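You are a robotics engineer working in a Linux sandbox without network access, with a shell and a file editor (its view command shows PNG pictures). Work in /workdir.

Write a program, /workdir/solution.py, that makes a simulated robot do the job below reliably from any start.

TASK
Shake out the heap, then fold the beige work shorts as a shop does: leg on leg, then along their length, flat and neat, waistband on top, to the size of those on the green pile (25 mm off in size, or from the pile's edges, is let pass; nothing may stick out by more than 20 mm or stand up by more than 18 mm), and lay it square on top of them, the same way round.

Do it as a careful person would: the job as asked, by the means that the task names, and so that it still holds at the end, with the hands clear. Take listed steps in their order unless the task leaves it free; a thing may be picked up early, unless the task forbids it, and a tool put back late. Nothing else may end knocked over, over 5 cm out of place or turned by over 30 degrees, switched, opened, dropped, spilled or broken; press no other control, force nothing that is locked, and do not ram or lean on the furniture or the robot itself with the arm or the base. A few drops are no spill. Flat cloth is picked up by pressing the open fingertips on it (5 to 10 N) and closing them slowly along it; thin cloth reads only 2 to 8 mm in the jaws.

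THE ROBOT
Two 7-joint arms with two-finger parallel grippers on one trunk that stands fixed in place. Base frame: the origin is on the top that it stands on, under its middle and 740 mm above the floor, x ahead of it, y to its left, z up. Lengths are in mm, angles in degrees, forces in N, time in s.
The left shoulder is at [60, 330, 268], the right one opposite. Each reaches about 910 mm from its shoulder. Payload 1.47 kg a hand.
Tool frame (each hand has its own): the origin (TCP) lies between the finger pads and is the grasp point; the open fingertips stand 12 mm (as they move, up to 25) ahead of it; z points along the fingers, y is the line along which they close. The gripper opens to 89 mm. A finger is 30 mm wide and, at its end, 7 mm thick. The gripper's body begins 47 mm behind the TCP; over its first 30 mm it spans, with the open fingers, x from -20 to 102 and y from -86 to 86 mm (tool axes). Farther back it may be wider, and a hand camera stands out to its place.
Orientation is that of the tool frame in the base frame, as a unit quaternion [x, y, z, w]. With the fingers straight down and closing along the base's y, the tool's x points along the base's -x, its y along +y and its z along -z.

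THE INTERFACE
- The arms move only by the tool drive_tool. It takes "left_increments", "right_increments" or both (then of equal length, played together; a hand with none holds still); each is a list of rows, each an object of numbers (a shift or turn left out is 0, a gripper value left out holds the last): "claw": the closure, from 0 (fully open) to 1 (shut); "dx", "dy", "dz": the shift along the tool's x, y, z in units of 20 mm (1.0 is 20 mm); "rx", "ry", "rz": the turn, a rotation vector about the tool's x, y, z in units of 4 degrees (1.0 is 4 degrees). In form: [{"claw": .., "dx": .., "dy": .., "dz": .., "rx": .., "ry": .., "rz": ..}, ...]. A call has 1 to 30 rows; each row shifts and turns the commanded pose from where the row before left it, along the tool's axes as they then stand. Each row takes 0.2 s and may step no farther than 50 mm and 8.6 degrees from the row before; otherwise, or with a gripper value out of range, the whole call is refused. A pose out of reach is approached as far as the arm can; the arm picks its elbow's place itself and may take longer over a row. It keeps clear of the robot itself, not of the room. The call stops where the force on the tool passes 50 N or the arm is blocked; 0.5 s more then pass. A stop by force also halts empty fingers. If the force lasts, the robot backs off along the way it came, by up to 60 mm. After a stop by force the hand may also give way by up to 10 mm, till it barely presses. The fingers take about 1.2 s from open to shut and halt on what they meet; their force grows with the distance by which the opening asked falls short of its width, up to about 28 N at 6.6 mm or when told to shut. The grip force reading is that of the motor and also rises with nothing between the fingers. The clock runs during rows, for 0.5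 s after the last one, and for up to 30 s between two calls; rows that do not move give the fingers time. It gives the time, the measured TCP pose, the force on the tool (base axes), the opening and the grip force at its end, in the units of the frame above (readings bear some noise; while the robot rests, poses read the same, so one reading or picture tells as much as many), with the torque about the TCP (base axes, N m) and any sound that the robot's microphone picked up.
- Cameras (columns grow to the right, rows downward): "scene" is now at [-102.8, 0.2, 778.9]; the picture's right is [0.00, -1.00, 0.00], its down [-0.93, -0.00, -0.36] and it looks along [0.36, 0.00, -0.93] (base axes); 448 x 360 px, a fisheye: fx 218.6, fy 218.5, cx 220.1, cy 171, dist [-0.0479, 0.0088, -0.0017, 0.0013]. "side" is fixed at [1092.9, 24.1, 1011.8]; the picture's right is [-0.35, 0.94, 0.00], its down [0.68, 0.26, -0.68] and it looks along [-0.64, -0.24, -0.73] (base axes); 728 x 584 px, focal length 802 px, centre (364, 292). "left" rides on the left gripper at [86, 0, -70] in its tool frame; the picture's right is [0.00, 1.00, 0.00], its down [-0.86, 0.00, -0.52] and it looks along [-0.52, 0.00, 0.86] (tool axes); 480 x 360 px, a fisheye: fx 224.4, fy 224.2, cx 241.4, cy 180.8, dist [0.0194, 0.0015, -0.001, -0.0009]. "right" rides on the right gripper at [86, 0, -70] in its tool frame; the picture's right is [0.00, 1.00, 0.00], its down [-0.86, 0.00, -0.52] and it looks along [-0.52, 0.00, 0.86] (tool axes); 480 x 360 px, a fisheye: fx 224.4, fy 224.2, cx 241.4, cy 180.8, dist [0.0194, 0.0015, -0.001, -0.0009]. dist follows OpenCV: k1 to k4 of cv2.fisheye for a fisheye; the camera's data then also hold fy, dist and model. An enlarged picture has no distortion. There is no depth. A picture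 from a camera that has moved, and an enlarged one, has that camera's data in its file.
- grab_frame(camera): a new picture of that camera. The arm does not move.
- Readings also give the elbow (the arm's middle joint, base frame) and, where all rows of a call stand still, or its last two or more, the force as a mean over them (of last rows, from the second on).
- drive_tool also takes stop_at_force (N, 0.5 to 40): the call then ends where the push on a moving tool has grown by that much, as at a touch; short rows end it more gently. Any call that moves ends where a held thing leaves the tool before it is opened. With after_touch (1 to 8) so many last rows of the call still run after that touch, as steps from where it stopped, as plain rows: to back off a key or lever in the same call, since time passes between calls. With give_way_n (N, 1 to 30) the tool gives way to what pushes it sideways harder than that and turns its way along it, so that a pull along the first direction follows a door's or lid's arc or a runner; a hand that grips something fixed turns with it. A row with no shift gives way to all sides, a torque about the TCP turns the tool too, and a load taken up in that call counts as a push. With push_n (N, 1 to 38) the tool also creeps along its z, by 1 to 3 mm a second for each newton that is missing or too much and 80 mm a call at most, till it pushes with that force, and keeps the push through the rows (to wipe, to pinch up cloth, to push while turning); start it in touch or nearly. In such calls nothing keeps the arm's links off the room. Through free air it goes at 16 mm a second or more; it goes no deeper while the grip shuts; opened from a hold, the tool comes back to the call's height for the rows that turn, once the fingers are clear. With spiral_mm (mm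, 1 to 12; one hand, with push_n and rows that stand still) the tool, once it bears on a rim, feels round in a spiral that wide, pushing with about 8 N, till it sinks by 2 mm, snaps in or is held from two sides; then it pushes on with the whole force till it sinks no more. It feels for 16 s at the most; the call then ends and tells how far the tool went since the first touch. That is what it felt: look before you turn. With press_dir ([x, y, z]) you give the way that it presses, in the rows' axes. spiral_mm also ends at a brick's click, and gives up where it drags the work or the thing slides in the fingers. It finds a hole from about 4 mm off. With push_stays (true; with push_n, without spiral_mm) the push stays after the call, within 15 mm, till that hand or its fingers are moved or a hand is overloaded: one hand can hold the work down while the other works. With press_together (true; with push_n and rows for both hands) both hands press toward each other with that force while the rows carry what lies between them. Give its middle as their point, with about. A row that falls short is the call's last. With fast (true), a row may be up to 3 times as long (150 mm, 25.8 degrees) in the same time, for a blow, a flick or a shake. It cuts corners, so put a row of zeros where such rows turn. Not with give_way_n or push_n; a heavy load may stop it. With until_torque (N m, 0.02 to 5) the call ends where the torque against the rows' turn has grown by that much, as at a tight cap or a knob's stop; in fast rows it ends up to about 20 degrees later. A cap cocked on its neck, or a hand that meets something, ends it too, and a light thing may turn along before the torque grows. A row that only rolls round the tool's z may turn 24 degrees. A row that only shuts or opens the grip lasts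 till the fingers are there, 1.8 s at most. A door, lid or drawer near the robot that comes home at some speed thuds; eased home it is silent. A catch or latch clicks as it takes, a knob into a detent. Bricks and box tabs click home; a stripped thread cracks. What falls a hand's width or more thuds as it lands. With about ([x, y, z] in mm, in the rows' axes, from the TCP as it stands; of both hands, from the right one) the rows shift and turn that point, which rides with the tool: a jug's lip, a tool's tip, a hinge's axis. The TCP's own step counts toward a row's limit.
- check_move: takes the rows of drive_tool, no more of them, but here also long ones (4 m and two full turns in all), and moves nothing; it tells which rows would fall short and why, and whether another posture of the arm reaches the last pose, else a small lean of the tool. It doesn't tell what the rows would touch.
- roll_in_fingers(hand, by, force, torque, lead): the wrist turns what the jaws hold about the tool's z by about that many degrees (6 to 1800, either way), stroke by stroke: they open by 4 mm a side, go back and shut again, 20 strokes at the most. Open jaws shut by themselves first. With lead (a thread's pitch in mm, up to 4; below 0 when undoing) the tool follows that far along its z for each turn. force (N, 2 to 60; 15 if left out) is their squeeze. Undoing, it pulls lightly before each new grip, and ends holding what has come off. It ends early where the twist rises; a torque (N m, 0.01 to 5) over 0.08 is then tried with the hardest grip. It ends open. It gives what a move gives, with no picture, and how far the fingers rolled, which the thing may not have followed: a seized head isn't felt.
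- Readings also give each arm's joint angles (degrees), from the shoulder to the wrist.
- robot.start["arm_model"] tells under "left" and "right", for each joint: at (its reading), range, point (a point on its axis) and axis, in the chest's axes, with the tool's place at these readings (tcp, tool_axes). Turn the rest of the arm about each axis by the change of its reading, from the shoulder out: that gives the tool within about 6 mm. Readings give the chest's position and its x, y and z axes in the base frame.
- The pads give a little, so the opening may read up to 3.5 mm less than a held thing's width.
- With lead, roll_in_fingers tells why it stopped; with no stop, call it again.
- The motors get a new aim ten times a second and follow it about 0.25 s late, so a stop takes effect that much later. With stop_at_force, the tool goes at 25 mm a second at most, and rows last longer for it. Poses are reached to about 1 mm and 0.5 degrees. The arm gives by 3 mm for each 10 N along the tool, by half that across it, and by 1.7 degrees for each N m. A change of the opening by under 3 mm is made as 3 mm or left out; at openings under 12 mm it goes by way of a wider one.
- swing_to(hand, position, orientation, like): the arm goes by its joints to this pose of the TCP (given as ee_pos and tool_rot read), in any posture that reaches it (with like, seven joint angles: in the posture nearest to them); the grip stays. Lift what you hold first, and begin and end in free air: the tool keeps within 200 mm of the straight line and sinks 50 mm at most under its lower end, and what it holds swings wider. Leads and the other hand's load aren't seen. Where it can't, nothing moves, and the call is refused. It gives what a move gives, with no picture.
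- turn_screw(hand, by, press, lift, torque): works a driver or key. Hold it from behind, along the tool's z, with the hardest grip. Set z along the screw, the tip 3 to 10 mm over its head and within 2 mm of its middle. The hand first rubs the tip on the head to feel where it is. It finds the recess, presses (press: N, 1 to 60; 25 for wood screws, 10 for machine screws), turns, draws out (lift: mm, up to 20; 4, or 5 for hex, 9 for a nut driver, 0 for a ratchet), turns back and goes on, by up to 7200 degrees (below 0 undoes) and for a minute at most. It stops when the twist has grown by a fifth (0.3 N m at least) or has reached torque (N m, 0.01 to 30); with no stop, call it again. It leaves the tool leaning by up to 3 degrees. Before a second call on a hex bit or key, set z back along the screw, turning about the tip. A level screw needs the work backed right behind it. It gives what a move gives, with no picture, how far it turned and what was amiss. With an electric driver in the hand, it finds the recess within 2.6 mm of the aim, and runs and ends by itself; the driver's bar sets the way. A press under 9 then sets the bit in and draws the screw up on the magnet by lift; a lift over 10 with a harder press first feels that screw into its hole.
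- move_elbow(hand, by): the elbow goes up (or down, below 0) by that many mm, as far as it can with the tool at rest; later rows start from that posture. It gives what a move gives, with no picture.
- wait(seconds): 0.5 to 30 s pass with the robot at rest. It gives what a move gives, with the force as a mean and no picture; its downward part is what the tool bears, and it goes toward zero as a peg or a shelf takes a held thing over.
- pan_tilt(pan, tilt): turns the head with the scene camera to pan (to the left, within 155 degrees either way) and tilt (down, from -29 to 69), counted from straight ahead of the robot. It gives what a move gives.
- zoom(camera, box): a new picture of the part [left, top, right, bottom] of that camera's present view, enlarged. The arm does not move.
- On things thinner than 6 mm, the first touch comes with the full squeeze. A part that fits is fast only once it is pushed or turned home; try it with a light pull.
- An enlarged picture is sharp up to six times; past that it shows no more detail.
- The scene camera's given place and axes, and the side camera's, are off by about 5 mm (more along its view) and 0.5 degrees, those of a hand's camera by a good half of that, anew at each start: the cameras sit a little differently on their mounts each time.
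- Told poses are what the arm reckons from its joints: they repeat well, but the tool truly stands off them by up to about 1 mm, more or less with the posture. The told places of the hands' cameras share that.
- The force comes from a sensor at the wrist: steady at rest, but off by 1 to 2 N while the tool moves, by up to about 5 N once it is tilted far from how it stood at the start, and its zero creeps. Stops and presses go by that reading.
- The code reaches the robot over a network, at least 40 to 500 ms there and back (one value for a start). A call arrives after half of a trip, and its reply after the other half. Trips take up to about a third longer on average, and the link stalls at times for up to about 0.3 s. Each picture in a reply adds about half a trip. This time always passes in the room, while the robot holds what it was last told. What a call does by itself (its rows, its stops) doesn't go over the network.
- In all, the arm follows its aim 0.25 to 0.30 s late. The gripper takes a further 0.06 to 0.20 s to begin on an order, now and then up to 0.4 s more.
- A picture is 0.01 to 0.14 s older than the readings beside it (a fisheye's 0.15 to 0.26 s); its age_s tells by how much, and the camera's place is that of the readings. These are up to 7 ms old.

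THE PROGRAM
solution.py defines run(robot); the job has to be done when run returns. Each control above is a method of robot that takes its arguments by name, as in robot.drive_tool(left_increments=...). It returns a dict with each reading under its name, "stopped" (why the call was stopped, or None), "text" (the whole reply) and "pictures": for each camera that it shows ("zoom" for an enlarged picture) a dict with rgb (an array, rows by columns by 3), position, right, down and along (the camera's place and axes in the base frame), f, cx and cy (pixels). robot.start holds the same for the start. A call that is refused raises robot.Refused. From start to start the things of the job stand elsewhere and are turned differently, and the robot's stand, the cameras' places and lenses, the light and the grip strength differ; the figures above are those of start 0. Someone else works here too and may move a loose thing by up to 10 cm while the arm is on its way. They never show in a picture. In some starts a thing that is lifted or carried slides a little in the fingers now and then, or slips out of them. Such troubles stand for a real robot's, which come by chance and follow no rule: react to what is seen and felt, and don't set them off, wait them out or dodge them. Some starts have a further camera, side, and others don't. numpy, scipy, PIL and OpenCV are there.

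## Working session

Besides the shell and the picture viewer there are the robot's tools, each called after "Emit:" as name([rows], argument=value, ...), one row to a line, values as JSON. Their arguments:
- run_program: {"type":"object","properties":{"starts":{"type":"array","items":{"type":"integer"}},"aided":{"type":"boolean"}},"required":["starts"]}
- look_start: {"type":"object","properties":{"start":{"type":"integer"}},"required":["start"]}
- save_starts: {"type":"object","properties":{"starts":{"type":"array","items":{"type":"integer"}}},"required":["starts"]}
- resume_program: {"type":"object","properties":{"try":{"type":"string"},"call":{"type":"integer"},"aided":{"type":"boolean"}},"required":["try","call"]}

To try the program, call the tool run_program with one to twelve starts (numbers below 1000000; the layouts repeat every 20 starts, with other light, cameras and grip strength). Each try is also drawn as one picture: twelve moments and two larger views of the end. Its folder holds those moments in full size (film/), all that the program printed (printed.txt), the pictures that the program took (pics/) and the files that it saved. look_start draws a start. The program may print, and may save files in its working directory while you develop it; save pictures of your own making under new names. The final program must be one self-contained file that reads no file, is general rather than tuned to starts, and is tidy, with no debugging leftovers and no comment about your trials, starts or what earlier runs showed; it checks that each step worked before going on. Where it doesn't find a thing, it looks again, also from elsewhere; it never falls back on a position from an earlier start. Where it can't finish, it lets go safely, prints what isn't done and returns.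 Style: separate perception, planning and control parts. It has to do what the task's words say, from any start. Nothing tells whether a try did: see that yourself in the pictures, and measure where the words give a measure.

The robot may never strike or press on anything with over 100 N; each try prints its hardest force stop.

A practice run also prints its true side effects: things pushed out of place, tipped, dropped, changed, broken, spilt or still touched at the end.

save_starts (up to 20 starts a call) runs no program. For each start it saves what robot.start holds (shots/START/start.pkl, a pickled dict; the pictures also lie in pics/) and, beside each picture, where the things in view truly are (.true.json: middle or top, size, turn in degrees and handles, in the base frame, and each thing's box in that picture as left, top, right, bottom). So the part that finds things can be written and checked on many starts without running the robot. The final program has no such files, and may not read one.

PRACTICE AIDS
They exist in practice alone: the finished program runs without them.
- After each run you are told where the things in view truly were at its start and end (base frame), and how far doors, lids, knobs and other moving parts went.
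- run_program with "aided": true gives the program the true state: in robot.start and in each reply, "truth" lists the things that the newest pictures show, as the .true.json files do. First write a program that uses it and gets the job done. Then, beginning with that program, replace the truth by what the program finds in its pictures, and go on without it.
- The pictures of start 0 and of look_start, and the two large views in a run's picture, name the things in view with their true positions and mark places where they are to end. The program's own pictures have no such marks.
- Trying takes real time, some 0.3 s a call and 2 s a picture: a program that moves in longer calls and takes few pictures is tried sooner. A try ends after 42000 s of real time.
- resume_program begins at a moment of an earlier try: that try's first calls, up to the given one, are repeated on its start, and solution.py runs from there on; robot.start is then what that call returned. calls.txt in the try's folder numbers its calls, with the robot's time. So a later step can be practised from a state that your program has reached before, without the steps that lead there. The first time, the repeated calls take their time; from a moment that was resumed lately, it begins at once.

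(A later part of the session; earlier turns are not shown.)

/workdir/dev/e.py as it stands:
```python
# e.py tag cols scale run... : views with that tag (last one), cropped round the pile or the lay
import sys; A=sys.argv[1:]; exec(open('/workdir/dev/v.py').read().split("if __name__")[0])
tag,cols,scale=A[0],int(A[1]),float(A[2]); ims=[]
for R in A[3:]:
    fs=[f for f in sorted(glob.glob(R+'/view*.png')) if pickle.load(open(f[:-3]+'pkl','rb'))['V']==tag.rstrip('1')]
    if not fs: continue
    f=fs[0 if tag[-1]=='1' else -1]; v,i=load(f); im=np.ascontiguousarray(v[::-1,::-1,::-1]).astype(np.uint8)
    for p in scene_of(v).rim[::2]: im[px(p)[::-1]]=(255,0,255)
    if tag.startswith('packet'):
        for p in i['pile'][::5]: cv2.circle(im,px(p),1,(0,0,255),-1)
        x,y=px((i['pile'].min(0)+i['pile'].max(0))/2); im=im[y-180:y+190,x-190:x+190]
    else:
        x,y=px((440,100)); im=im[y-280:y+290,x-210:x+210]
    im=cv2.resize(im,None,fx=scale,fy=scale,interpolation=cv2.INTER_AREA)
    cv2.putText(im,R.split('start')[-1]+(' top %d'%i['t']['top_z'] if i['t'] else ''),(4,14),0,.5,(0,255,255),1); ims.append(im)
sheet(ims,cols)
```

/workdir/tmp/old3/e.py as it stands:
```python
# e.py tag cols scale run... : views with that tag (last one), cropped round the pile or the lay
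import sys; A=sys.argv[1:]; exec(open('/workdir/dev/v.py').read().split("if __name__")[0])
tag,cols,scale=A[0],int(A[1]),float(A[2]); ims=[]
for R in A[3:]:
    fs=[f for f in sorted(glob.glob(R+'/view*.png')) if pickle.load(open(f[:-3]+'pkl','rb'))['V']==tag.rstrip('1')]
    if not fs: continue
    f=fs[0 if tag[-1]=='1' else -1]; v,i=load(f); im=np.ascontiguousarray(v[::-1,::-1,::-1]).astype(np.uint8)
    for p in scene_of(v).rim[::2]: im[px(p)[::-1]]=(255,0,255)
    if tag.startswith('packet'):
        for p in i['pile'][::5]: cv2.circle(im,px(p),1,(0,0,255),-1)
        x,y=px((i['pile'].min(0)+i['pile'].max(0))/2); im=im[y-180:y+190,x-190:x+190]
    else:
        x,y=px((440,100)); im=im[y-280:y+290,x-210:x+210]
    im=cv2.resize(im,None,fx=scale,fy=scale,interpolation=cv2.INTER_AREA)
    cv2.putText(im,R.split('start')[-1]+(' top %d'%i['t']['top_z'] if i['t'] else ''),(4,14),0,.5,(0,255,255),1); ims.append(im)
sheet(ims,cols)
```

```bash
cd /workdir; for s in 108 113 114 116 106 109; do echo "=== $s"; grep -v "^t=\|pair_room\|^confirm\|^make_room\|^pile\|^far ends" runs/037_start$s/log.txt | sed 's/\(\.[0-9]\)[0-9]*/\1/g; s/^   own.*top/   top/; s/ corners.*//; s/Bite(.*)), /,/; s/ -\[[^]]*\] w[0-9] a[0-9]*//g' | awk '/^   top/{printf " %s %s",$1,$2; next}{printf "\n%s",$0}' | cut -c1-170; echo; done
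```

```text
=== 108

VARY {'hang': 1}
VIEW 1 survey t=8 B[ 367 -234] w15 a98 -[ 583 -300] w15 a115 -[ 615 -172] w22 a116 A[392 -86] w1 a128 -[ 347 -153] w12 a117 top 111.0
first right [ 378.  -232.8] 97.8 7.8 ease 35.0 35.0
trail right facing 0
DROP hang right
SETBACK the right hand has lost the shorts
VIEW 2 survey t=59 -[ 433 -214] w19 a83 -[429  14] w12 a108 top 121.0
eases [ 432.9 -214.3] [('right', 22, 35), ('left', 22, 35)]
trail right averted 180
VIEW 3 survey t=100 -[320 -69] w19 a109 top 77.0
second [319.5 -68.5] 258.5
span 278.0
trail right averted 250
VIEW 4 survey t=147 -[609  55] w13 a105 top 80.0
trail right averted 0
SETBACK the right hand has lost the shorts
VIEW 5 survey t=162 -[559  14] w10 a100 -[421 -12] w38 a120 top 111.0
eases [420.7 -12.5] [('left', -3, 35), ('right', -3, 35)]
trail left averted 180
VIEW 6 survey t=210 h[542 -74] w8 a116 top 79.0
trail left averted 250
VIEW 7 survey t=237 -[ 367 -221] w16 a129 -[565  19] w25 a71 top 78.0
second [564.8  18.5] 325.1
span 315.6
trail left averted 0
VIEW 8 survey t=292 h[ 325 -273] w1 a121 -[442  89] w39 a106 top 69.0
trail left averted 150
VIEW 9 survey t=321 top 69.0
far tip
eases [ 554.4 -181.7] [('right', 36, 35), ('left', 36, 28)]
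trail right
VIEW 10 survey t=371 h[481 129] w1 a100 top 70.0
far tip
eases [499.6 127.8] [('left', -11, 35), ('right', -11, 35)]
trail left
VIEW 11 survey t=426 -[532 -99] w15 a127 top 53.0
far tip
eases [ 506.4 -260.6] [('right', 25, 35), ('left', 25, -13)]
trail right
VIEW 12 survey t=475 -[576 -29] w22 a103 h[450 122] w1 a91 top 68.0
eases [575.8 -28.9] [('left', -114, 35), ('right', 66, 35)]
trail left facing 0
VIEW 13 survey t=517 B[ 289 -132] w23 a110 -[ 390 -193] w19 a121 top 76.0
second [ 289.5 -132.3] 324.2
span 327.9
VIEW 14 survey t=568 B[ 240 -236] w11 a106 top 30.0
lay [235.4 119.6] [ 239.6 -236. ] 355.5 [237.5 -58.2] 1.6 6.8 481.3
span 334.3
VIEW 15 survey t=634 B[ 242 -238] w9 a125 top 26.0
OUT OF BUDGET

=== 113

VARY {'hang': 1}
VIEW 1 survey t=8 -[ 294 -253] w12 a117 B[ 344 -320] w9 a93 -[ 561 -305] w14 a122 A[ 310 -175] w1 a132 top 111.0
first right [ 353.5 -314.8] 120.9 30.9 ease 35.0 26.6
trail right facing 0
DROP hang right
SETBACK the right hand has lost the shorts
VIEW 2 survey t=53 A[ 337 -149] w3 a110 -[ 430 -205] w12 a89 -[ 521 -198] w11 a125 -[501   5] w11 a126 top 106.0
far tip
eases [500.8   5.1] [('left', -21, 35), ('right', -21, 35)]
trail left
VIEW 3 survey t=110 -[415  72] w16 a101 top 90.0
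eases [414.8  71.9] [('left', 46, 35), ('right', 46, 35)]
trail left averted 180
VIEW 4 survey t=153 top 88.0
trail left averted 250
VIEW 5 survey t=178 B[525  13] w37 a109 top 74.0
second [525.3  12.8] 305.0
span 314.9
trail left averted 0
VIEW 6 survey t=237 B[508  10] w31 a131 top 69.0
second [508.5   9.5] 293.7
span 297.6
trail right averted 180
VIEW 7 survey t=294 h[661  -3] w1 a113 h[563 225] w6 a95 A[325  26] w13 a66 top 69.0
second [324.6  26.4] 349.0
span 328.8
VIEW 8 survey t=346 B[ 201 -200] w24 a114 A[222 154] w21 a88 top 30.0
lay [222.4 153.6] [ 201.1 -199.7] 353.9 [211.6 -27. ] -2.4 9.4 522.7
FLAT t=346
F1
VIEW 9 half t=394 top 35.0
half right [ 7.  7.  6.  4.  4.  3.  2.  0. -1. -3. -3. -4. -4.  1.  6. 11. 17. 22. 25. 34.] left [ 2.  2.  4.  3.  3.  3.  3.  4.  3.  3.  3.  3.  2.  4.  2.  2.  0.  0.
F2 [array([435.3, -39.1]), array([446.5, 222.3])]
span 231.6
VIEW 10 packet t=437 top 80.0
errors near right far left strayed [ 5.7 -6.7  1.8  6.5  0. ] 13.1
HARD PAT top 76.0
HARD PAT top 69.0
VIEW 11 packet t=520 top 63.0
errors near right far left strayed [13.7 -2.   9.8  4.9  0. ] 13.7
DONE t=520

=== 114

VARY {'spread': 'left'}
VIEW 1 survey t=8 B[ 360 -211] w11 a96 -[ 614 -185] w14 a114 A[406 -69] w0 a126 -[ 352 -129] w11 a116 top 111.0
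first right [ 370.8 -211.3] 89.8 -0.1 ease 35.0 35.0
trail right facing 0
VIEW 2 survey t=66 h[491 253] w4 a91 A[349 -61] w8 a110 top 61.0
second [348.6 -61.4] 282.9
span 309.2
trail right facing 90
VIEW 3 survey t=113 h[475 265] w1 a83 h[397  44] w3 a138 A[316  29] w31 a93 top 59.0
second [316.1  29. ] 355.4
span 340.6
DROP spread left
SETBACK the left hand has lost the shorts
trail right facing 0
VIEW 4 survey t=172 h[491 270] w2 a79 top 78.0
trail right facing 90
VIEW 5 survey t=202 h[610 231] w1 a109 top 58.0
trail right facing 180
VIEW 6 survey t=228 A[327  13] w25 a113 top 61.0
second [326.7  13.4] 337.2
span 352.2
VIEW 7 survey t=282 B[ 205 -201] w28 a115 A[203 167] w22 a99 top 27.0
lay [203.  167.2] [ 205.2 -201.1] 368.2 [204.1 -18.9] 1.3 10.0 520.2
FLAT t=282
F1
VIEW 8 half t=342 top 32.0
half right [ 3.  2.  0. -0. -1. -1. -2. -3. -5. -6. -6. -4.  3. 11. 12. 14. 16. 15.] left [-4. -3. -2. -1. -1. -0.  0.  0. -1. -1. -1. -1.  1.  1. -2. -1. -2. -2.] near -
F2 [array([428.2, -20. ]), array([422.1, 242.2])]
MISS [('left', Bite(opening=np.float64(41.0), inset=np.float64(13.5), sweep=np.float64(18.5), tilt=10.0, thickness=3.3), array(2.3))]
span 211.7
VIEW 9 packet t=408 top 84.0
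errors near right far left strayed [-3.2  2.6  1.8  3.1  0. ] 5.0 top 75.0 top 77.0
VIEW 10 packet t=491 top 79.0
errors near right far left strayed [-14.    4.5   2.   -0.3   0. ] 16.0
DONE t=491

=== 116

VARY {'spread': 'right'}
VIEW 1 survey t=8 B[ 328 -207] w13 a96 -[ 541 -271] w22 a115 -[ 577 -151] w18 a118 h[507 -81] w4 a119 A[357 -59] w1 a129 -[ 310 -126] w15 a116 top 111.0
first right [ 339.3 -205.5] 96.1 6.1 ease 35.0 35.0
trail right facing 0
VIEW 2 survey t=61 h[507 260] w4 a73 A[334 -63] w10 a108 top 60.0
second [334.  -62.7] 285.4
MISS [('left', Bite(opening=32.0, inset=11.0, sweep=0.0, tilt=0.0, thickness=1.0), array(0.))]
span 305.9
trail right facing 90
VIEW 3 survey t=138 h[457 278] w2 a90 A[322  33] w9 a96 top 70.0
second [322.1  33.2] 355.0
span 347.4
DROP spread right
SETBACK the right hand has lost the shorts
trail left averted 180
VIEW 4 survey t=202 top 64.0
trail left averted 250
VIEW 5 survey t=229 B[ 320 -110] w45 a125 top 61.0
second [ 320.3 -110. ] 320.1
span 328.8
VIEW 6 survey t=280 B[ 203 -203] w16 a125 A[206 170] w13 a74 top 26.0
lay [205.8 170. ] [ 203.4 -203.3] 373.2 [204.6 -16.7] -0.8 9.4 518.5
FLAT t=280
F1
VIEW 7 half t=335 top 36.0
half right [ 8.  5.  3.  2.  2.  1.  0. -1. -1. -2. -1.  2.  9. 15. 17. 19. 21. 23. 22. 19.] left [4. 3. 5. 5. 6. 5. 5. 6. 5. 4. 4. 2. 7. 3. 2. 3. 3. 2. 2. 3.] near -8.7
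F2 [array([428.6, -22. ]), array([432.5, 238.4])]
MISS [('left', Bite(opening=np.float64(45.2), inset=np.float64(15.6), sweep=np.float64(20.6), tilt=10.0, thickness=3.3), array(2.3))]
span 199.7
VIEW 8 packet t=409 top 80.0
errors near right far left strayed [-13.6  10.7  -0.4   9.3   0. ] 13.5 top 76.0 top 75.0
VIEW 9 packet t=492 top 74.0
errors near right far left strayed [-8.4 10.5 -0.2  9.1  0. ] 10.4
DONE t=492

=== 106

VARY {'F1': 'right'}
VIEW 1 survey t=8 -[ 530 -304] w20 a110 -[ 608 -208] w15 a116 A[444 -38] w0 a132 -[376 -80] w14 a115 B[ 361 -160] w13 a99 top 111.0
first right [ 371.9 -163.2] 74.0 -15.9 ease 35.0 35.0
trail right facing 0
VIEW 2 survey t=72 A[322 -85] w34 a104 top 66.0
second [321.7 -84.9] 265.9
span 359.8
VIEW 3 survey t=138 B[ 238 -251] w33 a134 A[239 111] w19 a79 top 23.0
lay [239.4 111.3] [ 237.5 -251.5] 362.7 [238.4 -78.1] -0.2 5.8 515.0
FLAT t=138
F1
DROP F1 right
SETBACK the right hand has lost the shorts
trail left averted 180
VIEW 4 survey t=205 A[ 321 -159] w24 a93 h[580 -87] w0 a92 top 68.0
second [ 321.4 -158.6] 343.1
MISS [('right', Bite(opening=32.0, inset=11.0, sweep=0.0, tilt=0.0, thickness=1.0), array(0.))]
MISS [('right', Bite(opening=32.0, inset=10.0, sweep=10.0, tilt=5.0, thickness=1.0), array(0.))]
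span 375.5
VIEW 5 survey t=302 B[220 118] w50 a124 top 71.0
lay [219.7 117.8] [ 274.8 -279.5] 401.0 [246.9 -70.9] 1.8 94.2 497.7
span 404.9
trail right averted 180
VIEW 6 survey t=368 h[471 107] w2 a93 top 69.0
trail right averted 250
VIEW 7 survey t=396 h[500 139] w1 a98 -[365   5] w33 a115 top 57.0
second [365.1   5.4] 323.7
span 364.9
SETBACK the right hand has lost the shorts
trail left averted 180
VIEW 8 survey t=462 h[ 531 -117] w1 a86 top 83.0
trail left averted 250
VIEW 9 survey t=490 h[276 -51] w3 a96 top 74.0
trail left averted 0
VIEW 10 survey t=524 top 72.0
trail left averted 150
VIEW 11 survey t=556 A[ 369 -165] w0 a132 h[ 517 -120] w1 a84 top 76.0
far tip
eases [ 514.1 -123.6] [('right', 66, 35), ('left', -114, 35)]
trail right
VIEW 12 survey t=611 -[ 327 -344] w18 a134 h[588 116] w0 a123 -[384  32] w11 a131 top 70.0
far tip
eases [559.2 137.1] [('left', -9, 35), ('right', -9, 35)]
trail left
VIEW 13 survey t=666 -[ 360 -226] w21 a130 A[ 397 -193] w4 a97 B[458  28] w19 a112 h[354 198] w3 a58 top 63.0
OUT OF BUDGET

=== 109

VARY {'F2': 'left'}
VIEW 1 survey t=8 B[ 273 -241] w8 a92 -[ 487 -280] w20 a115 -[ 512 -152] w13 a116 A[280 -93] w0 a125 -[ 243 -163] w15 a116 top 111.0
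first right [ 283.4 -238.7] 104.3 14.3 ease -13.6 35.0
VIEW 2 survey t=57 A[422  40] w1 a125 -[351  55] w10 a110 B[302  36] w15 a112 top 106.0
first right [301.8  24.9] -1.0 -91.0 ease 35.0 35.0
trail right facing 0
VIEW 3 survey t=100 A[278 -87] w28 a104 top 59.0
second [278.4 -86.6] 276.4
span 357.3
VIEW 4 survey t=160 B[ 205 -199] w28 a126 A[209 165] w17 a75 top 31.0
lay [208.8 164.6] [ 204.6 -198.6] 363.2 [206.6 -25. ] -0.6 8.5 509.9
FLAT t=160
F1
VIEW 5 half t=217 top 46.0
half right [ 7.  8.  6.  5.  4.  4.  2.  1.  1.  2.  2.  3. 16. 19. 19. 17.] left [ 6. -4. -4. -1. -2. -3. -3. -2. -1. -1. -1. -1. -1.  1. -3. -3.] near -2.0
F2 [array([430.6, -26. ]), array([433.5, 222.9])]
span 215.5
DROP F2 left
SETBACK the left hand has lost the shorts
trail right
VIEW 6 survey t=282 h[ 434 -207] w1 a102 h[ 405 -136] w1 a89 top 80.0
far tip
eases [ 403.  -135.4] [('right', -31, 35), ('left', -31, 35)]
trail right
VIEW 7 survey t=331 A[511 158] w7 a87 h[405 202] w3 a86 B[ 349 -161] w33 a122 top 41.0
eases [ 348.6 -161.2] [('right', 103, 35), ('left', -77, 35)]
trail right facing 0
VIEW 8 survey t=380 h[405 277] w1 a74 -[ 320 -191] w29 a136 top 64.0
trail right facing 90
VIEW 9 survey t=410 A[303 -61] w20 a88 h[488 326] w6 a76 top 73.0
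second [302.7 -61.3] 272.1
span 355.3
VIEW 10 survey t=475 B[ 213 -195] w25 a113 A[211 176] w26 a80 top 24.0
lay [211.2 176.1] [ 213.1 -195.3] 371.4 [212.2 -11.6] 0.2 10.9 515.8
FLAT t=475
OUT OF BUDGET
```

```bash
cd /workdir; python3 dev/e.py packet 4 1 runs/037_start{101,112,105,110,102,113,114,116} && cp tmp/m.png tmp/m1.png; python3 dev/e.py packet1 4 1 runs/037_start{101,112,105,110,102,113,114,116}
```

```text
(no output)
```

View /workdir/tmp/m1.png

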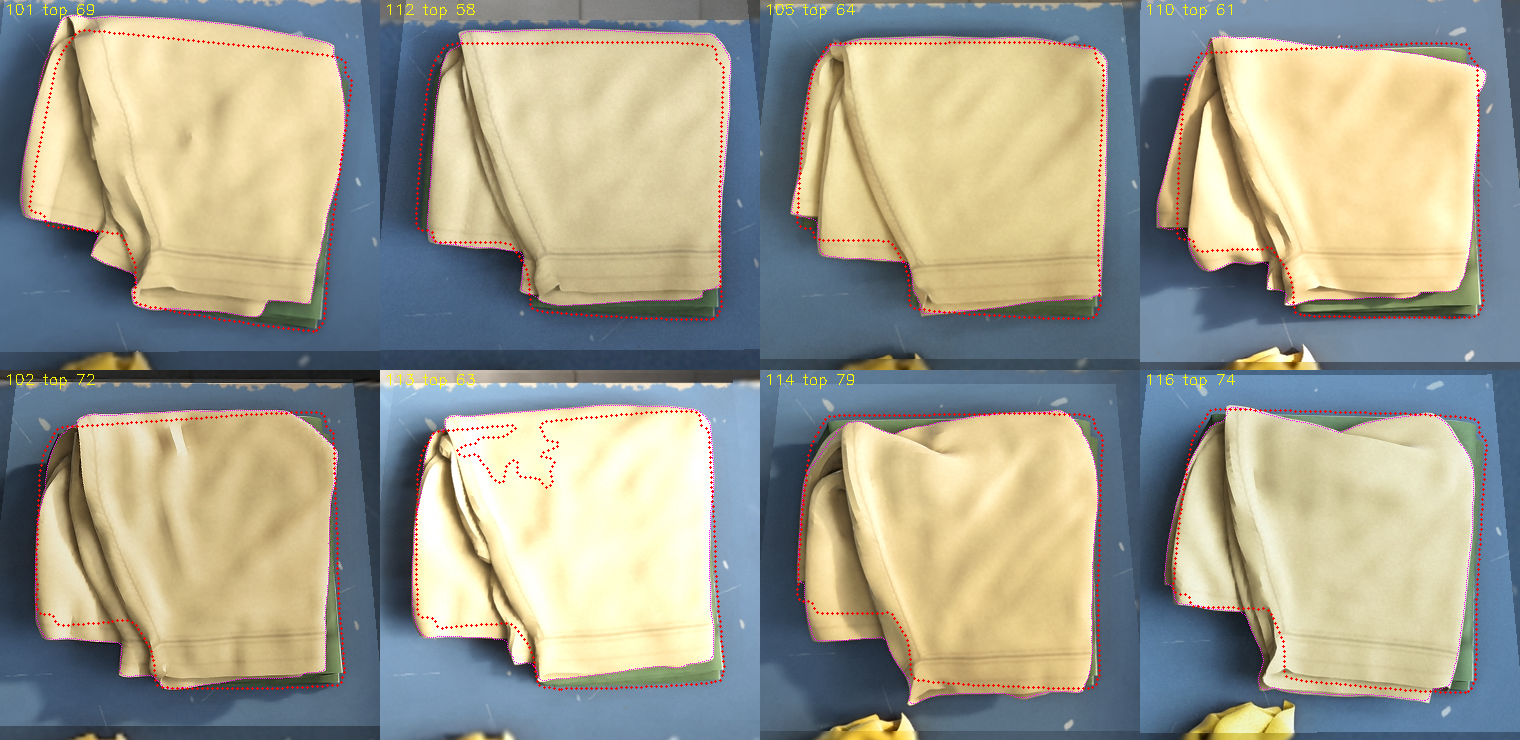

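View /workdir/tmp/m.png

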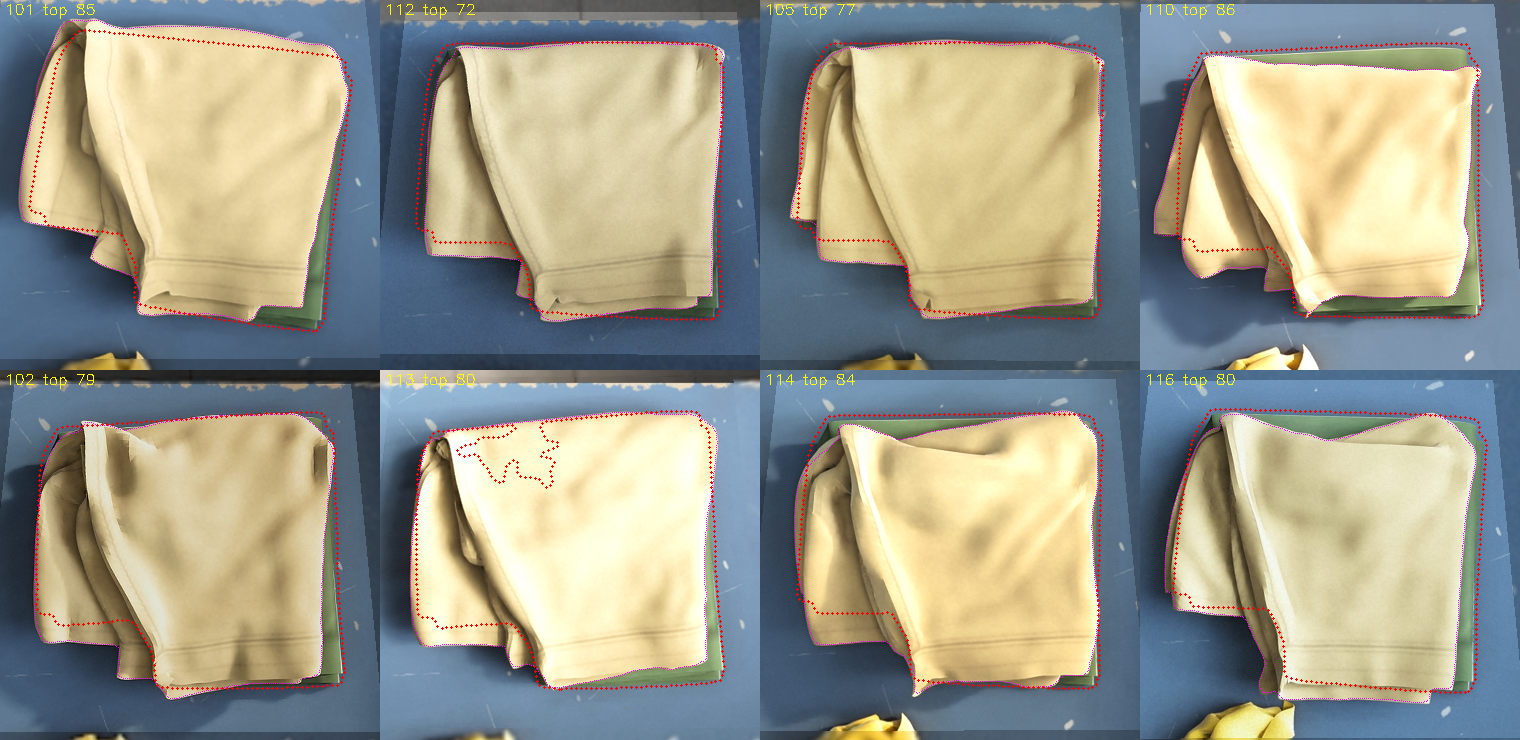

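```bash
cd /workdir; for s in 114 112; do echo == $s; awk '/^F2/{f=1} f' runs/037_start$s/log.txt | sed 's/|.*//; s/^   own.*top/   top/; s/ corners.*//' | cut -c1-210 | head -75; done
```

```text
== 114
F2 [array([428.2, -20. ]), array([422.1, 242.2])]
pair_room [70.  70.  13.9] {'left': array([ 44.4, -24. , -36.6, 145.9,  -6.2,  50.1,  26.2]), 'right': array([ 38.1,   2.4,  -0. , 123.3,   5. ,  51.3,  35.7])}
t=348.6 r=6334 swing L[330, 471, 400, 0, 0, 0] F[-0.1  0.3  0.7] w80.0 g0 m149 R[428, -26, 179, -1, 0, 5] F[0.  0.6 1. ] w80.3 g0 m89  
t=350.3 r=6336 swing L[418, 259, 180, 12, 2, -9] F[-0.6  0.   0.4] w80.0 g0 m126 R[428, -26, 180, -1, 0, 5] F[-0.1  0.7  1. ] w80.3 g0 m89  
t=351.6 r=6337 drive L[418, 259, 180, 13, 2, -10] F[-0.3  0.2  0.4] w69.9 g0 m126 R[428, -26, 180, -1, 0, 5] F[-0.1  0.8  1. ] w70.5 g0 m89  
confirm right [428.2 -20. ] [-0.  1.] 20
confirm left [422.1 242.2] [-1.3  4.9] 20
t=356.5 r=6347 drive L[418, 259, 180, 13, 2, -10] F[-0.4  0.3  0.4] w40.8 g0 m126 R[428, -26, 180, -1, 0, 5] F[0.  0.7 0.9] w32.4 g0 m89  
t=358.1 r=6356 drive L[422, 240, 40, 13, 2, -10] F[-0.5  0.1  0.7] w40.8 g0 m110 R[429, -12, 39, -1, 0, 5] F[0.3 0.7 0.9] w32.4 g0 m105  
t=366.2 r=6601 drive L[428, 218, 28, 13, 2, -10] F[-1.6 -0.2  6.3] w3.2 g4 m117 R[431, -1, 28, 0, 0, 5] F[-0.5 -0.9  7.2] w6.8 g20 m105  
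t=367.2 r=6630 drive L[427, 219, 33, 13, 2, -10] F[-0.5  0.4  0.4] w3.2 g4 m115 R[429, -2, 33, 0, 0, 5] F[0.6 0.9 0.5] w2.9 g8 m105  
t=368.5 r=6660 drive L[427, 219, 33, 13, 2, -10] F[-0.4  0.4  0.5] w6.0 g0 m115 R[429, -2, 33, 0, 0, 5] F[0.4 0.6 0.5] w5.6 g1 m105  
t=369.7 r=6690 drive L[427, 219, 33, 13, 2, -10] F[-0.6  0.4  0.4] w2.3 g27 m115 R[429, -2, 33, 0, 0, 5] F[0.5 0.9 0.8] w2.3 g28 m105  
MISS [('left', Bite(opening=np.float64(41.0), inset=np.float64(13.5), sweep=np.float64(18.5), tilt=10.0, thickness=3.3), array(2.3))]
t=371.1 r=6728 drive L[427, 219, 33, 13, 2, -10] F[-0.5  0.3  0.4] w39.6 g0 m115 R[429, -2, 33, 0, 0, 5] F[0.4 0.9 0.8] w2.3 g28 m105  
t=372.6 r=6766 drive L[425, 231, 102, 13, 2, -10] F[-0.4  0.1  0.5] w39.6 g0 m113 R[429, -2, 33, 0, 0, 5] F[0.5 0.9 0.9] w2.3 g28 m105  
t=373.6 r=6791 drive L[417, 264, 180, 12, 2, -10] F[0.  0.3 1.2] w39.6 g0 m125 R[429, -2, 33, 0, 0, 5] F[0.4 1.  1. ] w2.3 g28 m105  
t=375.1 r=6825 drive L[417, 264, 180, 12, 2, -9] F[-0.1  0.1  0.7] w69.5 g0 m125 R[429, -2, 33, 0, 0, 5] F[0.4 1.  0.9] w2.3 g28 m105  
confirm left [420.9 247.1] [  3.2 -14.4] 20
t=377.8 r=6896 drive L[417, 264, 180, 12, 2, -9] F[-0.2  0.   0.7] w40.4 g0 m125 R[429, -2, 33, 0, 0, 5] F[0.5 1.  0.9] w2.3 g28 m105  
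t=379.4 r=6936 drive L[427, 225, 40, 13, 2, -10] F[-0.1 -0.1  0.8] w40.4 g0 m111 R[429, -2, 33, 0, 0, 5] F[0.5 1.  0.9] w2.3 g28 m105  
t=383.1 r=7036 drive L[432, 204, 29, 13, 2, -10] F[0.1 0.3 5.9] w6.4 g16 m117 R[429, -2, 33, 0, 0, 5] F[0.5 0.9 0.9] w2.3 g28 m105  
t=383.9 r=7062 drive L[430, 204, 34, 13, 2, -10] F[-0.2  0.4  0.5] w6.0 g16 m115 R[429, -2, 33, 0, 0, 5] F[0.5 0.9 0.8] w2.3 g28 m105  
t=387.4 r=7160 drive L[434, 221, 350, 2, 0, -25] F[-0.2 -0.4  0. ] w5.2 g28 m127 R[438, -3, 350, 1, 0, 6] F[ 0.4  1.8 -0.3] w2.3 g28 m86  
t=388.8 r=7195 drive L[434, 228, 349, 2, 0, -25] F[-0.5 -2.1 -0.2] w5.2 g28 m126 R[437, -1, 349, 1, 0, 6] F[ 0.   3.2 -0.1] w2.3 g28 m86 stopped in row 2 (left hand): the force on the tool changed by as much as
span 211.785246248533
t=391.8 r=7272 drive L[327, 551, 346, 0, 0, -25] F[-0.4 -0.7 -0.7] w5.2 g28 m111 R[322, 318, 345, -1, 6, 20] F[0.7 1.8 0.1] w2.3 g28 m105  
t=395.7 r=7390 drive L[514, 535, 73, 0, 0, -25] F[-2.2 -2.   4.6] w5.2 g27 m122 R[507, 304, 73, 0, 10, 21] F[-0.1  3.   1. ] w2.3 g28 m105  
t=397.8 r=7461 drive L[514, 535, 73, 0, 0, -25] F[-0.4 -1.1  2.4] w40.0 g0 m122 R[507, 304, 73, 0, 10, 21] F[0.2 1.  1. ] w39.6 g0 m105  
t=399.2 r=7496 drive L[514, 564, 136, 0, 0, -25] F[-0.3  0.4  1. ] w40.0 g0 m115 R[494, 279, 137, 0, 10, 21] F[0.  1.2 0.1] w39.6 g0 m105  
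t=400.8 r=7498 drive L[514, 564, 220, -1, 0, 0] F[0.  0.  0.9] w40.0 g0 m77 R[490, 272, 220, 0, 11, 15] F[0.4 1.3 0.4] w39.6 g0 m105  
t=403.4 r=7501 swing L[514, 564, 220, -1, 0, 0] F[0.1 0.1 0.7] w40.0 g0 m77 R[250, -336, 850, 0, 70, 0] F[0.6 1.1 0.9] w39.6 g0 m49  
t=406.0 r=7503 swing L[321, 435, 490, 0, 15, 0] F[-0.4  1.3  0.5] w40.0 g0 m158 R[250, -335, 850, 0, 70, 0] F[0.6 1.3 0.8] w39.6 g0 m48  
t=407.6 r=7505 drive L[321, 435, 490, 0, 15, 0] F[-0.4  1.3  0.6] w80.0 g0 m158 R[250, -335, 850, 0, 70, 0] F[0.5 1.2 0.7] w39.6 g0 m49  
VIEW 9 packet t=408
   top 84.0
errors near right far left strayed [-3.2  2.6  1.8  3.1  0. ] 5.041932669282759
t=413.4 r=7514 swing L[547, 321, 196, 0, 0, 0] F[-0.2  0.3  0.5] w80.0 g0 m136 R[250, -335, 850, 0, 70, 0] F[0.8 1.1 0.7] w39.6 g0 m49  
t=416.0 r=7517 drive L[547, 319, 196, 0, 0, 0] F[-0.1  0.3  0.5] w20.4 g0 m136 R[250, -335, 850, 0, 70, 0] F[0.7 1.1 0.7] w39.6 g0 m49  
t=417.3 r=7524 drive L[548, 319, 96, 0, 0, 0] F[-0.2  0.6  0.7] w20.4 g0 m139 R[250, -335, 850, 0, 70, 0] F[0.7 0.9 0.6] w39.6 g0 m49  
t=421.1 r=7631 drive L[549, 409, 96, -1, 0, 0] F[-0.4  0.2  0.3] w20.4 g0 m140 R[250, -335, 850, 0, 70, 0] F[0.4 1.  0.8] w39.6 g0 m48  
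t=424.9 r=7726 drive L[549, 543, 97, 0, 0, 0] F[-0.1  0.3  0.4] w20.4 g0 m142 R[250, -335, 850, 0, 70, 0] F[0.3 1.3 0.9] w39.6 g0 m48  
t=425.7 r=7741 drive L[518, 541, 95, 0, 0, 0] F[-0.1  0.4  0.2] w20.4 g0 m139 R[250, -335, 850, 0, 70, 0] F[0.1 1.1 1. ] w39.6 g0 m48  
t=429.5 r=7857 drive L[518, 454, 96, -1, 0, 0] F[-0.2  0.1  0.7] w19.2 g0 m138 R[250, -335, 850, 0, 70, 0] F[0.1 1.3 0.9] w39.6 g0 m49  
t=433.3 r=7967 drive L[517, 319, 96, 0, 0, 0] F[-0.1  0.1  0.2] w19.2 g0 m137 R[250, -335, 850, 0, 70, 0] F[0.4 1.3 0.8] w39.6 g0 m49  
t=434.2 r=7970 drive L[486, 321, 96, 0, 0, 0] F[0.5 0.6 0.4] w19.2 g0 m136 R[250, -335, 850, 0, 70, 0] F[0.3 1.3 0.7] w39.6 g0 m49  
t=438.1 r=8067 drive L[487, 406, 96, 0, 0, 0] F[0.  0.2 0.2] w19.2 g0 m136 R[250, -335, 850, 0, 70, 0] F[0.3 1.2 0.7] w39.6 g0 m49  
t=441.8 r=8171 drive L[487, 535, 95, 0, 0, 0] F[-0.2  0.3 -0.1] w19.2 g0 m136 R[250, -335, 850, 0, 70, 0] F[0.7 1.4 0.7] w39.6 g0 m49  
   top 75.0
t=442.7 r=8194 drive L[458, 523, 98, 0, 0, 0] F[0.1 0.2 0.6] w19.2 g0 m134 R[250, -335, 850, 0, 70, 0] F[0.6 1.5 0.8] w39.6 g0 m49  
t=446.9 r=8303 drive L[456, 421, 95, 0, 0, 0] F[0.  0.3 0.2] w19.2 g0 m135 R[250, -335, 850, 0, 70, 0] F[0.2 1.5 1. ] w39.6 g0 m49  
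t=450.0 r=8365 drive L[454, 320, 95, 0, 0, 0] F[-0.2  0.4  0.1] w19.2 g0 m136 R[250, -335, 850, 0, 70, 0] F[0.2 1.6 0.9] w39.6 g0 m49  
t=451.0 r=8373 drive L[425, 321, 97, 0, 0, 0] F[-0.1  0.4  0.3] w19.2 g0 m137 R[250, -335, 850, 0, 70, 0] F[0.1 1.6 0.7] w39.6 g0 m50  
t=455.0 r=8462 drive L[425, 416, 96, -1, 0, 0] F[-0.1  0.2  0.3] w19.2 g0 m135 R[250, -335, 850, 0, 70, 0] F[0.3 1.6 0.7] w39.6 g0 m49  
t=458.2 r=8532 drive L[426, 512, 97, 0, 0, 0] F[0.  0.5 0.3] w19.2 g0 m132 R[250, -335, 850, 0, 70, 0] F[0.2 1.5 0.4] w39.6 g0 m49  
t=459.0 r=8542 drive L[396, 501, 96, 0, 0, 0] F[0.  0.1 0.3] w19.2 g0 m132 R[250, -335, 850, 0, 70, 0] F[0.3 1.5 0.4] w39.6 g0 m49  
t=463.1 r=8644 drive L[394, 410, 95, 0, 0, 0] F[-0.2  0.4  0.2] w19.2 g0 m137 R[250, -335, 850, 0, 70, 0] F[0.4 1.6 0.5] w39.6 g0 m49  
t=465.9 r=8716 drive L[394, 321, 97, 0, 0, 0] F[-0.2  0.2  0.4] w19.2 g0 m139 R[250, -335, 850, 0, 70, 0] F[0.4 1.6 0.9] w39.6 g0 m49  
   top 77.0
t=466.9 r=8738 drive L[365, 322, 96, 0, 0, 0] F[0.2 0.5 0.2] w19.2 g0 m140 R[250, -335, 850, 0, 70, 0] F[0.4 1.7 0.7] w39.6 g0 m49  
t=471.0 r=8842 drive L[363, 434, 95, 0, 0, 0] F[-0.1  0.2  0.2] w19.2 g0 m138 R[250, -335, 850, 0, 70, 0] F[0.3 1.3 0.9] w39.6 g0 m49  
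t=472.9 r=8888 drive L[364, 489, 96, -1, 0, 0] F[-0.5  0.6  0.4] w19.2 g0 m133 R[250, -335, 850, 0, 70, 0] F[0.3 1.3 0.8] w39.6 g0 m49  
t=473.7 r=8901 drive L[335, 479, 96, 0, 0, 0] F[0.  0.6 0.1] w19.2 g0 m137 R[250, -335, 850, 0, 70, 0] F[0.1 1.2 0.6] w39.6 g0 m49  
t=477.9 r=9005 drive L[332, 374, 97, -1, 0, 0] F[0.2 0.5 0.4] w19.2 g0 m97 R[250, -335, 850, 0, 70, 0] F[0.2 1.6 0.8] w39.6 g0 m49  
t=479.8 r=9035 drive L[332, 321, 95, 0, 0, 0] F[-0.7  0.2  0.1] w19.2 g0 m94 R[250, -335, 850, 0, 70, 0] F[0.3 1.6 0.9] w39.6 g0 m49  
t=480.6 r=9042 drive L[304, 322, 96, 0, -4, 0] F[0.  0.2 0.4] w19.2 g0 m81 R[250, -335, 850, 0, 70, 0] F[0.2 1.6 0.8] w39.6 g0 m49  
t=484.7 r=9130 drive L[303, 419, 97, -1, -1, 0] F[0.  0.1 0. ] w19.2 g0 m83 R[250, -335, 850, 0, 70, 0] F[0.2 1.5 0.9] w39.6 g0 m49  
t=486.5 r=9165 drive L[303, 468, 96, -1, 0, 0] F[0.1 0.3 0.2] w19.2 g0 m105 R[250, -335, 850, 0, 70, 0] F[0.4 1.5 0.7] w39.6 g0 m49  
t=487.7 r=9171 drive L[303, 468, 220, -1, 0, 0] F[0.1 0.2 0.2] w19.2 g0 m156 R[250, -335, 850, 0, 70, 0] F[0.4 1.5 0.7] w39.6 g0 m49  
t=489.4 r=9173 swing L[321, 435, 490, 0, 15, 0] F[-0.3  0.9  0.2] w19.2 g0 m159 R[250, -335, 850, 0, 70, 0] F[0.3 1.5 0.7] w39.6 g0 m49  
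t=491.0 r=9174 drive L[321, 435, 490, 0, 15, 0] F[-0.2  1.3  0.2] w80.3 g0 m159 R[250, -335, 850, 0, 70, 0] F[0.3 1.6 0.7] w39.6 g0 m49  
VIEW 10 packet t=491
   top 79.0
errors near right far left strayed [-14.    4.5   2.   -0.3   0. ] 16.080978268163463
DONE t=491
== 112
F2 [array([426.5, -43.1]), array([435.9, 214.3])]
pair_room [70.  70.   9.3] {'left': array([ 36.6, -16.8, -25.4, 142.4,   2.8,  49.2,  20.1]), 'right': array([ 34.1,  -0.4,   1.9, 126.6,   5.1,  50.9,  35.3])}
t=219.6 r=3117 swing L[330, 470, 400, 0, 0, 0] F[-0.2  0.1 -0.2] w80.3 g0 m151 R[426, -49, 180, -3, 0, 5] F[-0.1  0.2  0.3] w80.3 g0 m78  
t=221.5 r=3119 swing L[433, 231, 180, 10, 2, -10] F[-0.2  0.   0.1] w80.3 g0 m131 R[426, -49, 180, -3, 0, 5] F[-0.5  0.   0.2] w80.3 g0 m78  
t=222.8 r=3120 drive L[433, 231, 180, 10, 2, -10] F[-0.2  0.   0. ] w70.4 g0 m131 R[426, -48, 180, -3, 0, 5] F[-0.4  0.   0.2] w70.4 g0 m78  
confirm right [426.5 -43.1] [-0.4  2.2] 20
confirm left [435.9 214.3] [-0.3  3.6] 20
t=228.0 r=3130 drive L[433, 231, 180, 10, 2, -10] F[-0.3  0.   0. ] w41.3 g0 m131 R[426, -48, 180, -3, 0, 5] F[-0.5 -0.1  0.1] w32.3 g0 m78  
t=229.8 r=3141 drive L[437, 210, 40, 10, 2, -10] F[-0.2 -0.2  0.2] w41.3 g0 m128 R[427, -35, 40, -2, 0, 5] F[-0.3 -0.2  0.8] w32.3 g0 m105  
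t=233.9 r=3265 drive L[442, 190, 28, 10, 2, -10] F[0.2 1.2 6.7] w3.8 g28 m132 R[429, -23, 31, -2, 1, 5] F[ 0.4 -1.   7.1] w6.4 g16 m105  
t=235.0 r=3301 drive L[440, 190, 33, 10, 2, -10] F[ 0.3 -0.3  0.5] w3.8 g28 m131 R[427, -23, 36, -2, 0, 5] F[0.1 1.  2. ] w3.8 g10 m105  
t=236.4 r=3345 drive L[440, 190, 33, 10, 2, -10] F[ 0.3 -0.3  0.6] w3.8 g28 m131 R[427, -24, 35, -2, 0, 5] F[-0.3 -0.4  0.7] w6.4 g0 m105  
t=237.8 r=3384 drive L[440, 190, 33, 10, 2, -10] F[ 0.2 -0.3  0.5] w3.8 g28 m131 R[428, -23, 37, -2, 1, 5] F[-0.5  0.7  2.6] w3.2 g28 m105  
t=240.9 r=3486 drive L[444, 194, 350, -2, -1, -25] F[-0.6 -1.  -1.3] w3.8 g28 m133 R[438, -26, 348, -2, 0, 6] F[-0.6  0.4 -0.7] w3.2 g28 m77  
t=242.7 r=3538 drive L[446, 212, 349, -2, 0, -25] F[-0.3 -2.5 -1. ] w3.8 g28 m132 R[438, -25, 348, -2, 0, 6] F[ 0.3  2.  -0.9] w3.2 g28 m77 stopped in row 3 (left hand): the force on the tool changed by as much
span 219.2674019790711
t=246.1 r=3621 drive L[314, 552, 346, -1, -1, -25] F[-0.5 -1.6 -0.8] w3.8 g28 m100 R[306, 313, 346, -1, 5, 18] F[ 0.2  1.1 -0.6] w3.2 g28 m105  
t=250.1 r=3750 drive L[501, 536, 71, -1, 0, -25] F[-0.7 -0.2  1. ] w3.8 g28 m119 R[493, 298, 73, -1, 8, 18] F[-1.6  1.2  2. ] w3.2 g28 m105  
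t=251.6 r=3801 drive L[501, 535, 72, -1, 0, -25] F[-0.4 -0.8  0.5] w39.7 g0 m119 R[492, 298, 71, -1, 8, 18] F[-0.1 -0.2  0.4] w40.3 g0 m105  
t=253.3 r=3832 drive L[501, 565, 136, -1, 0, -25] F[-0.3 -0.6  0.4] w40.0 g0 m111 R[483, 276, 138, -1, 8, 18] F[0.1 0.2 0.4] w40.3 g0 m105  
t=255.0 r=3833 drive L[501, 564, 219, -1, 0, 0] F[-0.1 -0.1  0. ] w40.0 g0 m71 R[478, 270, 219, -1, 10, 14] F[-0.3 -0.2  0.3] w40.3 g0 m105  
t=258.4 r=3837 swing L[501, 565, 219, -1, 0, 0] F[-0.3  0.   0.1] w40.0 g0 m72 R[251, -335, 850, 0, 70, 0] F[-0.6 -0.1  0.5] w40.3 g0 m49  
t=261.4 r=3840 swing L[307, 432, 490, 0, 15, 0] F[-0.4  0.6  0.1] w40.0 g0 m160 R[251, -335, 850, 0, 70, 0] F[-0.6  0.   0.3] w40.3 g0 m49  
t=263.1 r=3841 drive L[307, 432, 490, 0, 15, 0] F[-0.4  0.6 -0.2] w80.0 g0 m160 R[251, -335, 850, 0, 70, 0] F[-0.6 -0.1  0.3] w40.3 g0 m49  
VIEW 6 packet t=263
   top 72.0
errors near right far left strayed [-2.9  3.  -0.8 -8.4  0. ] 11.349315094790555
t=269.3 r=3851 swing L[532, 315, 196, -1, 0, 0] F[-0.3  0.   0. ] w80.0 g0 m136 R[251, -335, 850, 0, 70, 0] F[-0.7  0.   0.3] w40.3 g0 m49  
t=271.8 r=3854 drive L[532, 316, 196, -1, 0, 0] F[-0.2  0.1 -0.1] w19.5 g0 m136 R[251, -335, 850, 0, 70, 0] F[-0.6 -0.2  0.3] w40.3 g0 m49  
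t=273.2 r=3863 drive L[532, 314, 96, -1, 0, 0] F[ 0.1 -0.3  0.4] w19.5 g0 m138 R[251, -335, 850, 0, 70, 0] F[-0.7  0.   0.3] w40.3 g0 m49  
t=277.1 r=3980 drive L[532, 404, 96, -1, 0, 0] F[-0.2  0.  -0.1] w19.5 g0 m138 R[251, -335, 850, 0, 70, 0] F[-0.2 -0.3  0.5] w40.3 g0 m49  
t=281.0 r=4086 drive L[535, 539, 96, -1, 0, 0] F[-0.3  0.   0. ] w19.5 g0 m141 R[251, -335, 850, 0, 70, 0] F[-0.3 -0.1  0.8] w40.3 g0 m49  
t=281.9 r=4090 drive L[504, 538, 96, -1, 0, 0] F[-0.3 -0.1 -0.1] w19.5 g0 m138 R[251, -335, 850, 0, 70, 0] F[-0.5 -0.1  0.7] w40.3 g0 m49  
t=285.8 r=4196 drive L[504, 449, 96, -1, 0, 0] F[-0.3  0.1  0. ] w19.5 g0 m137 R[251, -335, 850, 0, 70, 0] F[-0.3 -0.1  0.4] w40.3 g0 m49  
t=289.7 r=4305 drive L[502, 316, 95, -1, 0, 0] F[-0.1  0.3 -0.1] w19.5 g0 m137 R[251, -335, 850, 0, 70, 0] F[-0.4 -0.1  0.7] w40.3 g0 m49  
t=290.6 r=4308 drive L[470, 316, 96, -1, 0, 0] F[-0.2  0.  -0.2] w19.5 g0 m136 R[251, -335, 850, 0, 70, 0] F[-0.5  0.   0.8] w40.3 g0 m49  
t=295.2 r=4416 drive L[474, 402, 97, -1, 0, 0] F[-0.3  0.  -0.2] w19.5 g0 m135 R[251, -335, 850, 0, 70, 0] F[-0.4 -0.3  0.8] w40.3 g0 m49  
t=297.6 r=4474 drive L[476, 489, 67, -1, 0, 0] F[-1.1  0.1  4.8] w19.5 g0 m136 R[251, -335, 850, 0, 70, 0] F[-0.3 -0.3  0.6] w40.3 g0 m49 stopped in row 9 (left hand): the force on the tool passed its limit at 
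HARD PAT
t=298.7 r=4502 drive L[474, 488, 148, -1, 0, 0] F[-0.4  0.   0.3] w19.5 g0 m134 R[251, -335, 850, 0, 70, 0] F[-0.4 -0.4  0.4] w40.3 g0 m49  
   top 69.0
t=300.9 r=4505 drive L[444, 520, 96, -1, 0, 0] F[-0.1  0.  -0.1] w19.5 g0 m133 R[251, -335, 850, 0, 70, 0] F[-0.4 -0.5  0.4] w40.3 g0 m49  
t=305.2 r=4611 drive L[441, 419, 95, -1, 0, 0] F[-0.2  0.   0. ] w19.5 g0 m135 R[251, -335, 850, 0, 70, 0] F[-0.2 -0.1  0.1] w40.3 g0 m49  
t=308.5 r=4677 drive L[440, 316, 96, -1, 0, 0] F[-0.3  0.  -0.1] w19.5 g0 m136 R[251, -335, 850, 0, 70, 0] F[-0.2 -0.1  0.2] w40.3 g0 m49  
t=309.5 r=4679 drive L[410, 318, 96, -1, 0, 0] F[-0.3 -0.2 -0.2] w19.5 g0 m138 R[251, -335, 850, 0, 70, 0] F[-0.1 -0.3 -0.1] w40.3 g0 m49  
t=313.7 r=4783 drive L[410, 414, 96, -1, 0, 0] F[-0.2  0.  -0.2] w19.5 g0 m136 R[251, -335, 850, 0, 70, 0] F[-0.6 -0.4  0.4] w40.3 g0 m49  
t=317.0 r=4860 drive L[414, 508, 96, -1, 0, 0] F[-0.1  0.  -0.1] w19.5 g0 m132 R[251, -335, 850, 0, 70, 0] F[-0.4 -0.6  0.5] w40.3 g0 m49  
t=317.9 r=4861 drive L[381, 498, 96, -1, 0, 0] F[-0.3  0.2  0. ] w19.5 g0 m132 R[251, -335, 850, 0, 70, 0] F[-0.3 -0.5  0.6] w40.3 g0 m49  
t=322.1 r=4981 drive L[380, 408, 96, -1, 0, 0] F[-0.4  0.   0.1] w19.5 g0 m138 R[251, -335, 850, 0, 70, 0] F[-0.4 -0.4  0.2] w40.3 g0 m49  
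t=325.4 r=5063 drive L[379, 318, 96, -1, 0, 0] F[-0.4 -0.1 -0.1] w19.5 g0 m140 R[251, -335, 850, 0, 70, 0] F[-0.1 -0.8  0.7] w40.3 g0 m49  
   top 63.0
t=326.7 r=5066 drive L[348, 318, 96, -1, 0, 0] F[-0.2 -0.1 -0.1] w19.5 g0 m117 R[251, -335, 850, 0, 70, 0] F[-0.2 -0.6  0.5] w40.3 g0 m49  
t=330.8 r=5176 drive L[350, 432, 96, -1, 0, 0] F[-0.3  0.   0.1] w19.5 g0 m140 R[251, -335, 850, 0, 70, 0] F[-0.1 -0.2  0.4] w40.3 g0 m49  
t=332.9 r=5218 drive L[352, 488, 96, -1, 0, 0] F[-0.1  0.1 -0.2] w19.5 g0 m134 R[251, -335, 850, 0, 70, 0] F[-0.2  0.1  0.5] w40.3 g0 m49  
t=333.9 r=5220 drive L[320, 475, 96, -1, 0, 0] F[-0.3  0.  -0.1] w19.5 g0 m134 R[251, -335, 850, 0, 70, 0] F[-0.2 -0.1  0.5] w40.3 g0 m49  
t=338.0 r=5324 drive L[317, 371, 96, -1, 0, 0] F[-0.1  0.2 -0.1] w19.5 g0 m78 R[251, -335, 850, 0, 70, 0] F[-0.2 -0.3  0.4] w40.3 g0 m49  
t=340.0 r=5358 drive L[318, 319, 96, -1, -1, 0] F[-0.6  0.1 -0.2] w19.5 g0 m82 R[251, -335, 850, 0, 70, 0] F[-0.3 -0.4  0.5] w40.3 g0 m49  
t=340.9 r=5363 drive L[291, 320, 96, -1, -7, 0] F[-0.1 -0.2  0.1] w19.5 g0 m83 R[251, -335, 850, 0, 70, 0] F[-0.4 -0.5  0.5] w40.3 g0 m49  
t=345.0 r=5464 drive L[289, 417, 96, -1, -4, -2] F[ 0.  -0.1  0.1] w19.5 g0 m84 R[251, -335, 850, 0, 70, 0] F[-0.3 -0.7  0.3] w40.3 g0 m49  
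t=347.0 r=5499 drive L[289, 465, 95, -1, 0, 0] F[-0.2  0.1 -0.4] w19.5 g0 m86 R[251, -335, 850, 0, 70, 0] F[-0.3 -0.4  0.4] w40.3 g0 m49  
t=348.3 r=5505 drive L[289, 465, 220, -1, 0, 0] F[-0.4  0.  -0.5] w19.5 g0 m159 R[251, -335, 850, 0, 70, 0] F[ 0.  -0.5  0.4] w40.3 g0 m49  
t=350.1 r=5507 swing L[307, 432, 491, 0, 15, 0] F[-0.8  0.4 -0.2] w19.5 g0 m160 R[251, -335, 850, 0, 70, 0] F[ 0.  -0.5  0.2] w40.3 g0 m49  
t=351.8 r=5509 drive L[307, 433, 490, 0, 15, 0] F[-0.6  0.4 -0.2] w79.7 g0 m160 R[251, -335, 850, 0, 70, 0] F[ 0.  -0.6  0.4] w40.3 g0 m49  
VIEW 7 packet t=352
   top 60.0
errors near right far left strayed [ 7.  -3.6  4.1 -9.5  0. ] 9.521360877539735
DONE t=352
t=356.1 r=5516 swing L[330, 470, 400, 0, 0, 0] F[-0.2 -0.2 -0.4] w79.7 g0 m150 R[251, -335, 850, 0, 70, 0] F[-0.1 -0.7  0.6] w40.3 g0 m49  
   top 60.0
   top 60.0
   top 60.0
t=369.5 r=5529 wait L[330, 470, 400, 0, 0, 0] F[-0.3  0.  -0.2] w79.7 g0 m151 R[251, -335, 850, 0, 70, 0] F[-0.1 -0.6  0.6] w40.3 g0 m49  
AFTER WAIT
t=370.6 r=5530 swing L[307, 432, 491, 0, 15, 0] F[-0.4  0.2 -0.3] w79.7 g0 m161 R[251, -335, 850, 0, 70, 0] F[-0.2 -0.6  0.7] w40.3 g0 m49  
t=371.6 r=5531 drive L[308, 433, 490, 0, 15, 0] F[-0.3  0.1 -0.3] w79.7 g0 m160 R[251, -335, 850, 0, 70, 0] F[ 0.  -0.7  0.7] w40.3 g0 m49  
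```

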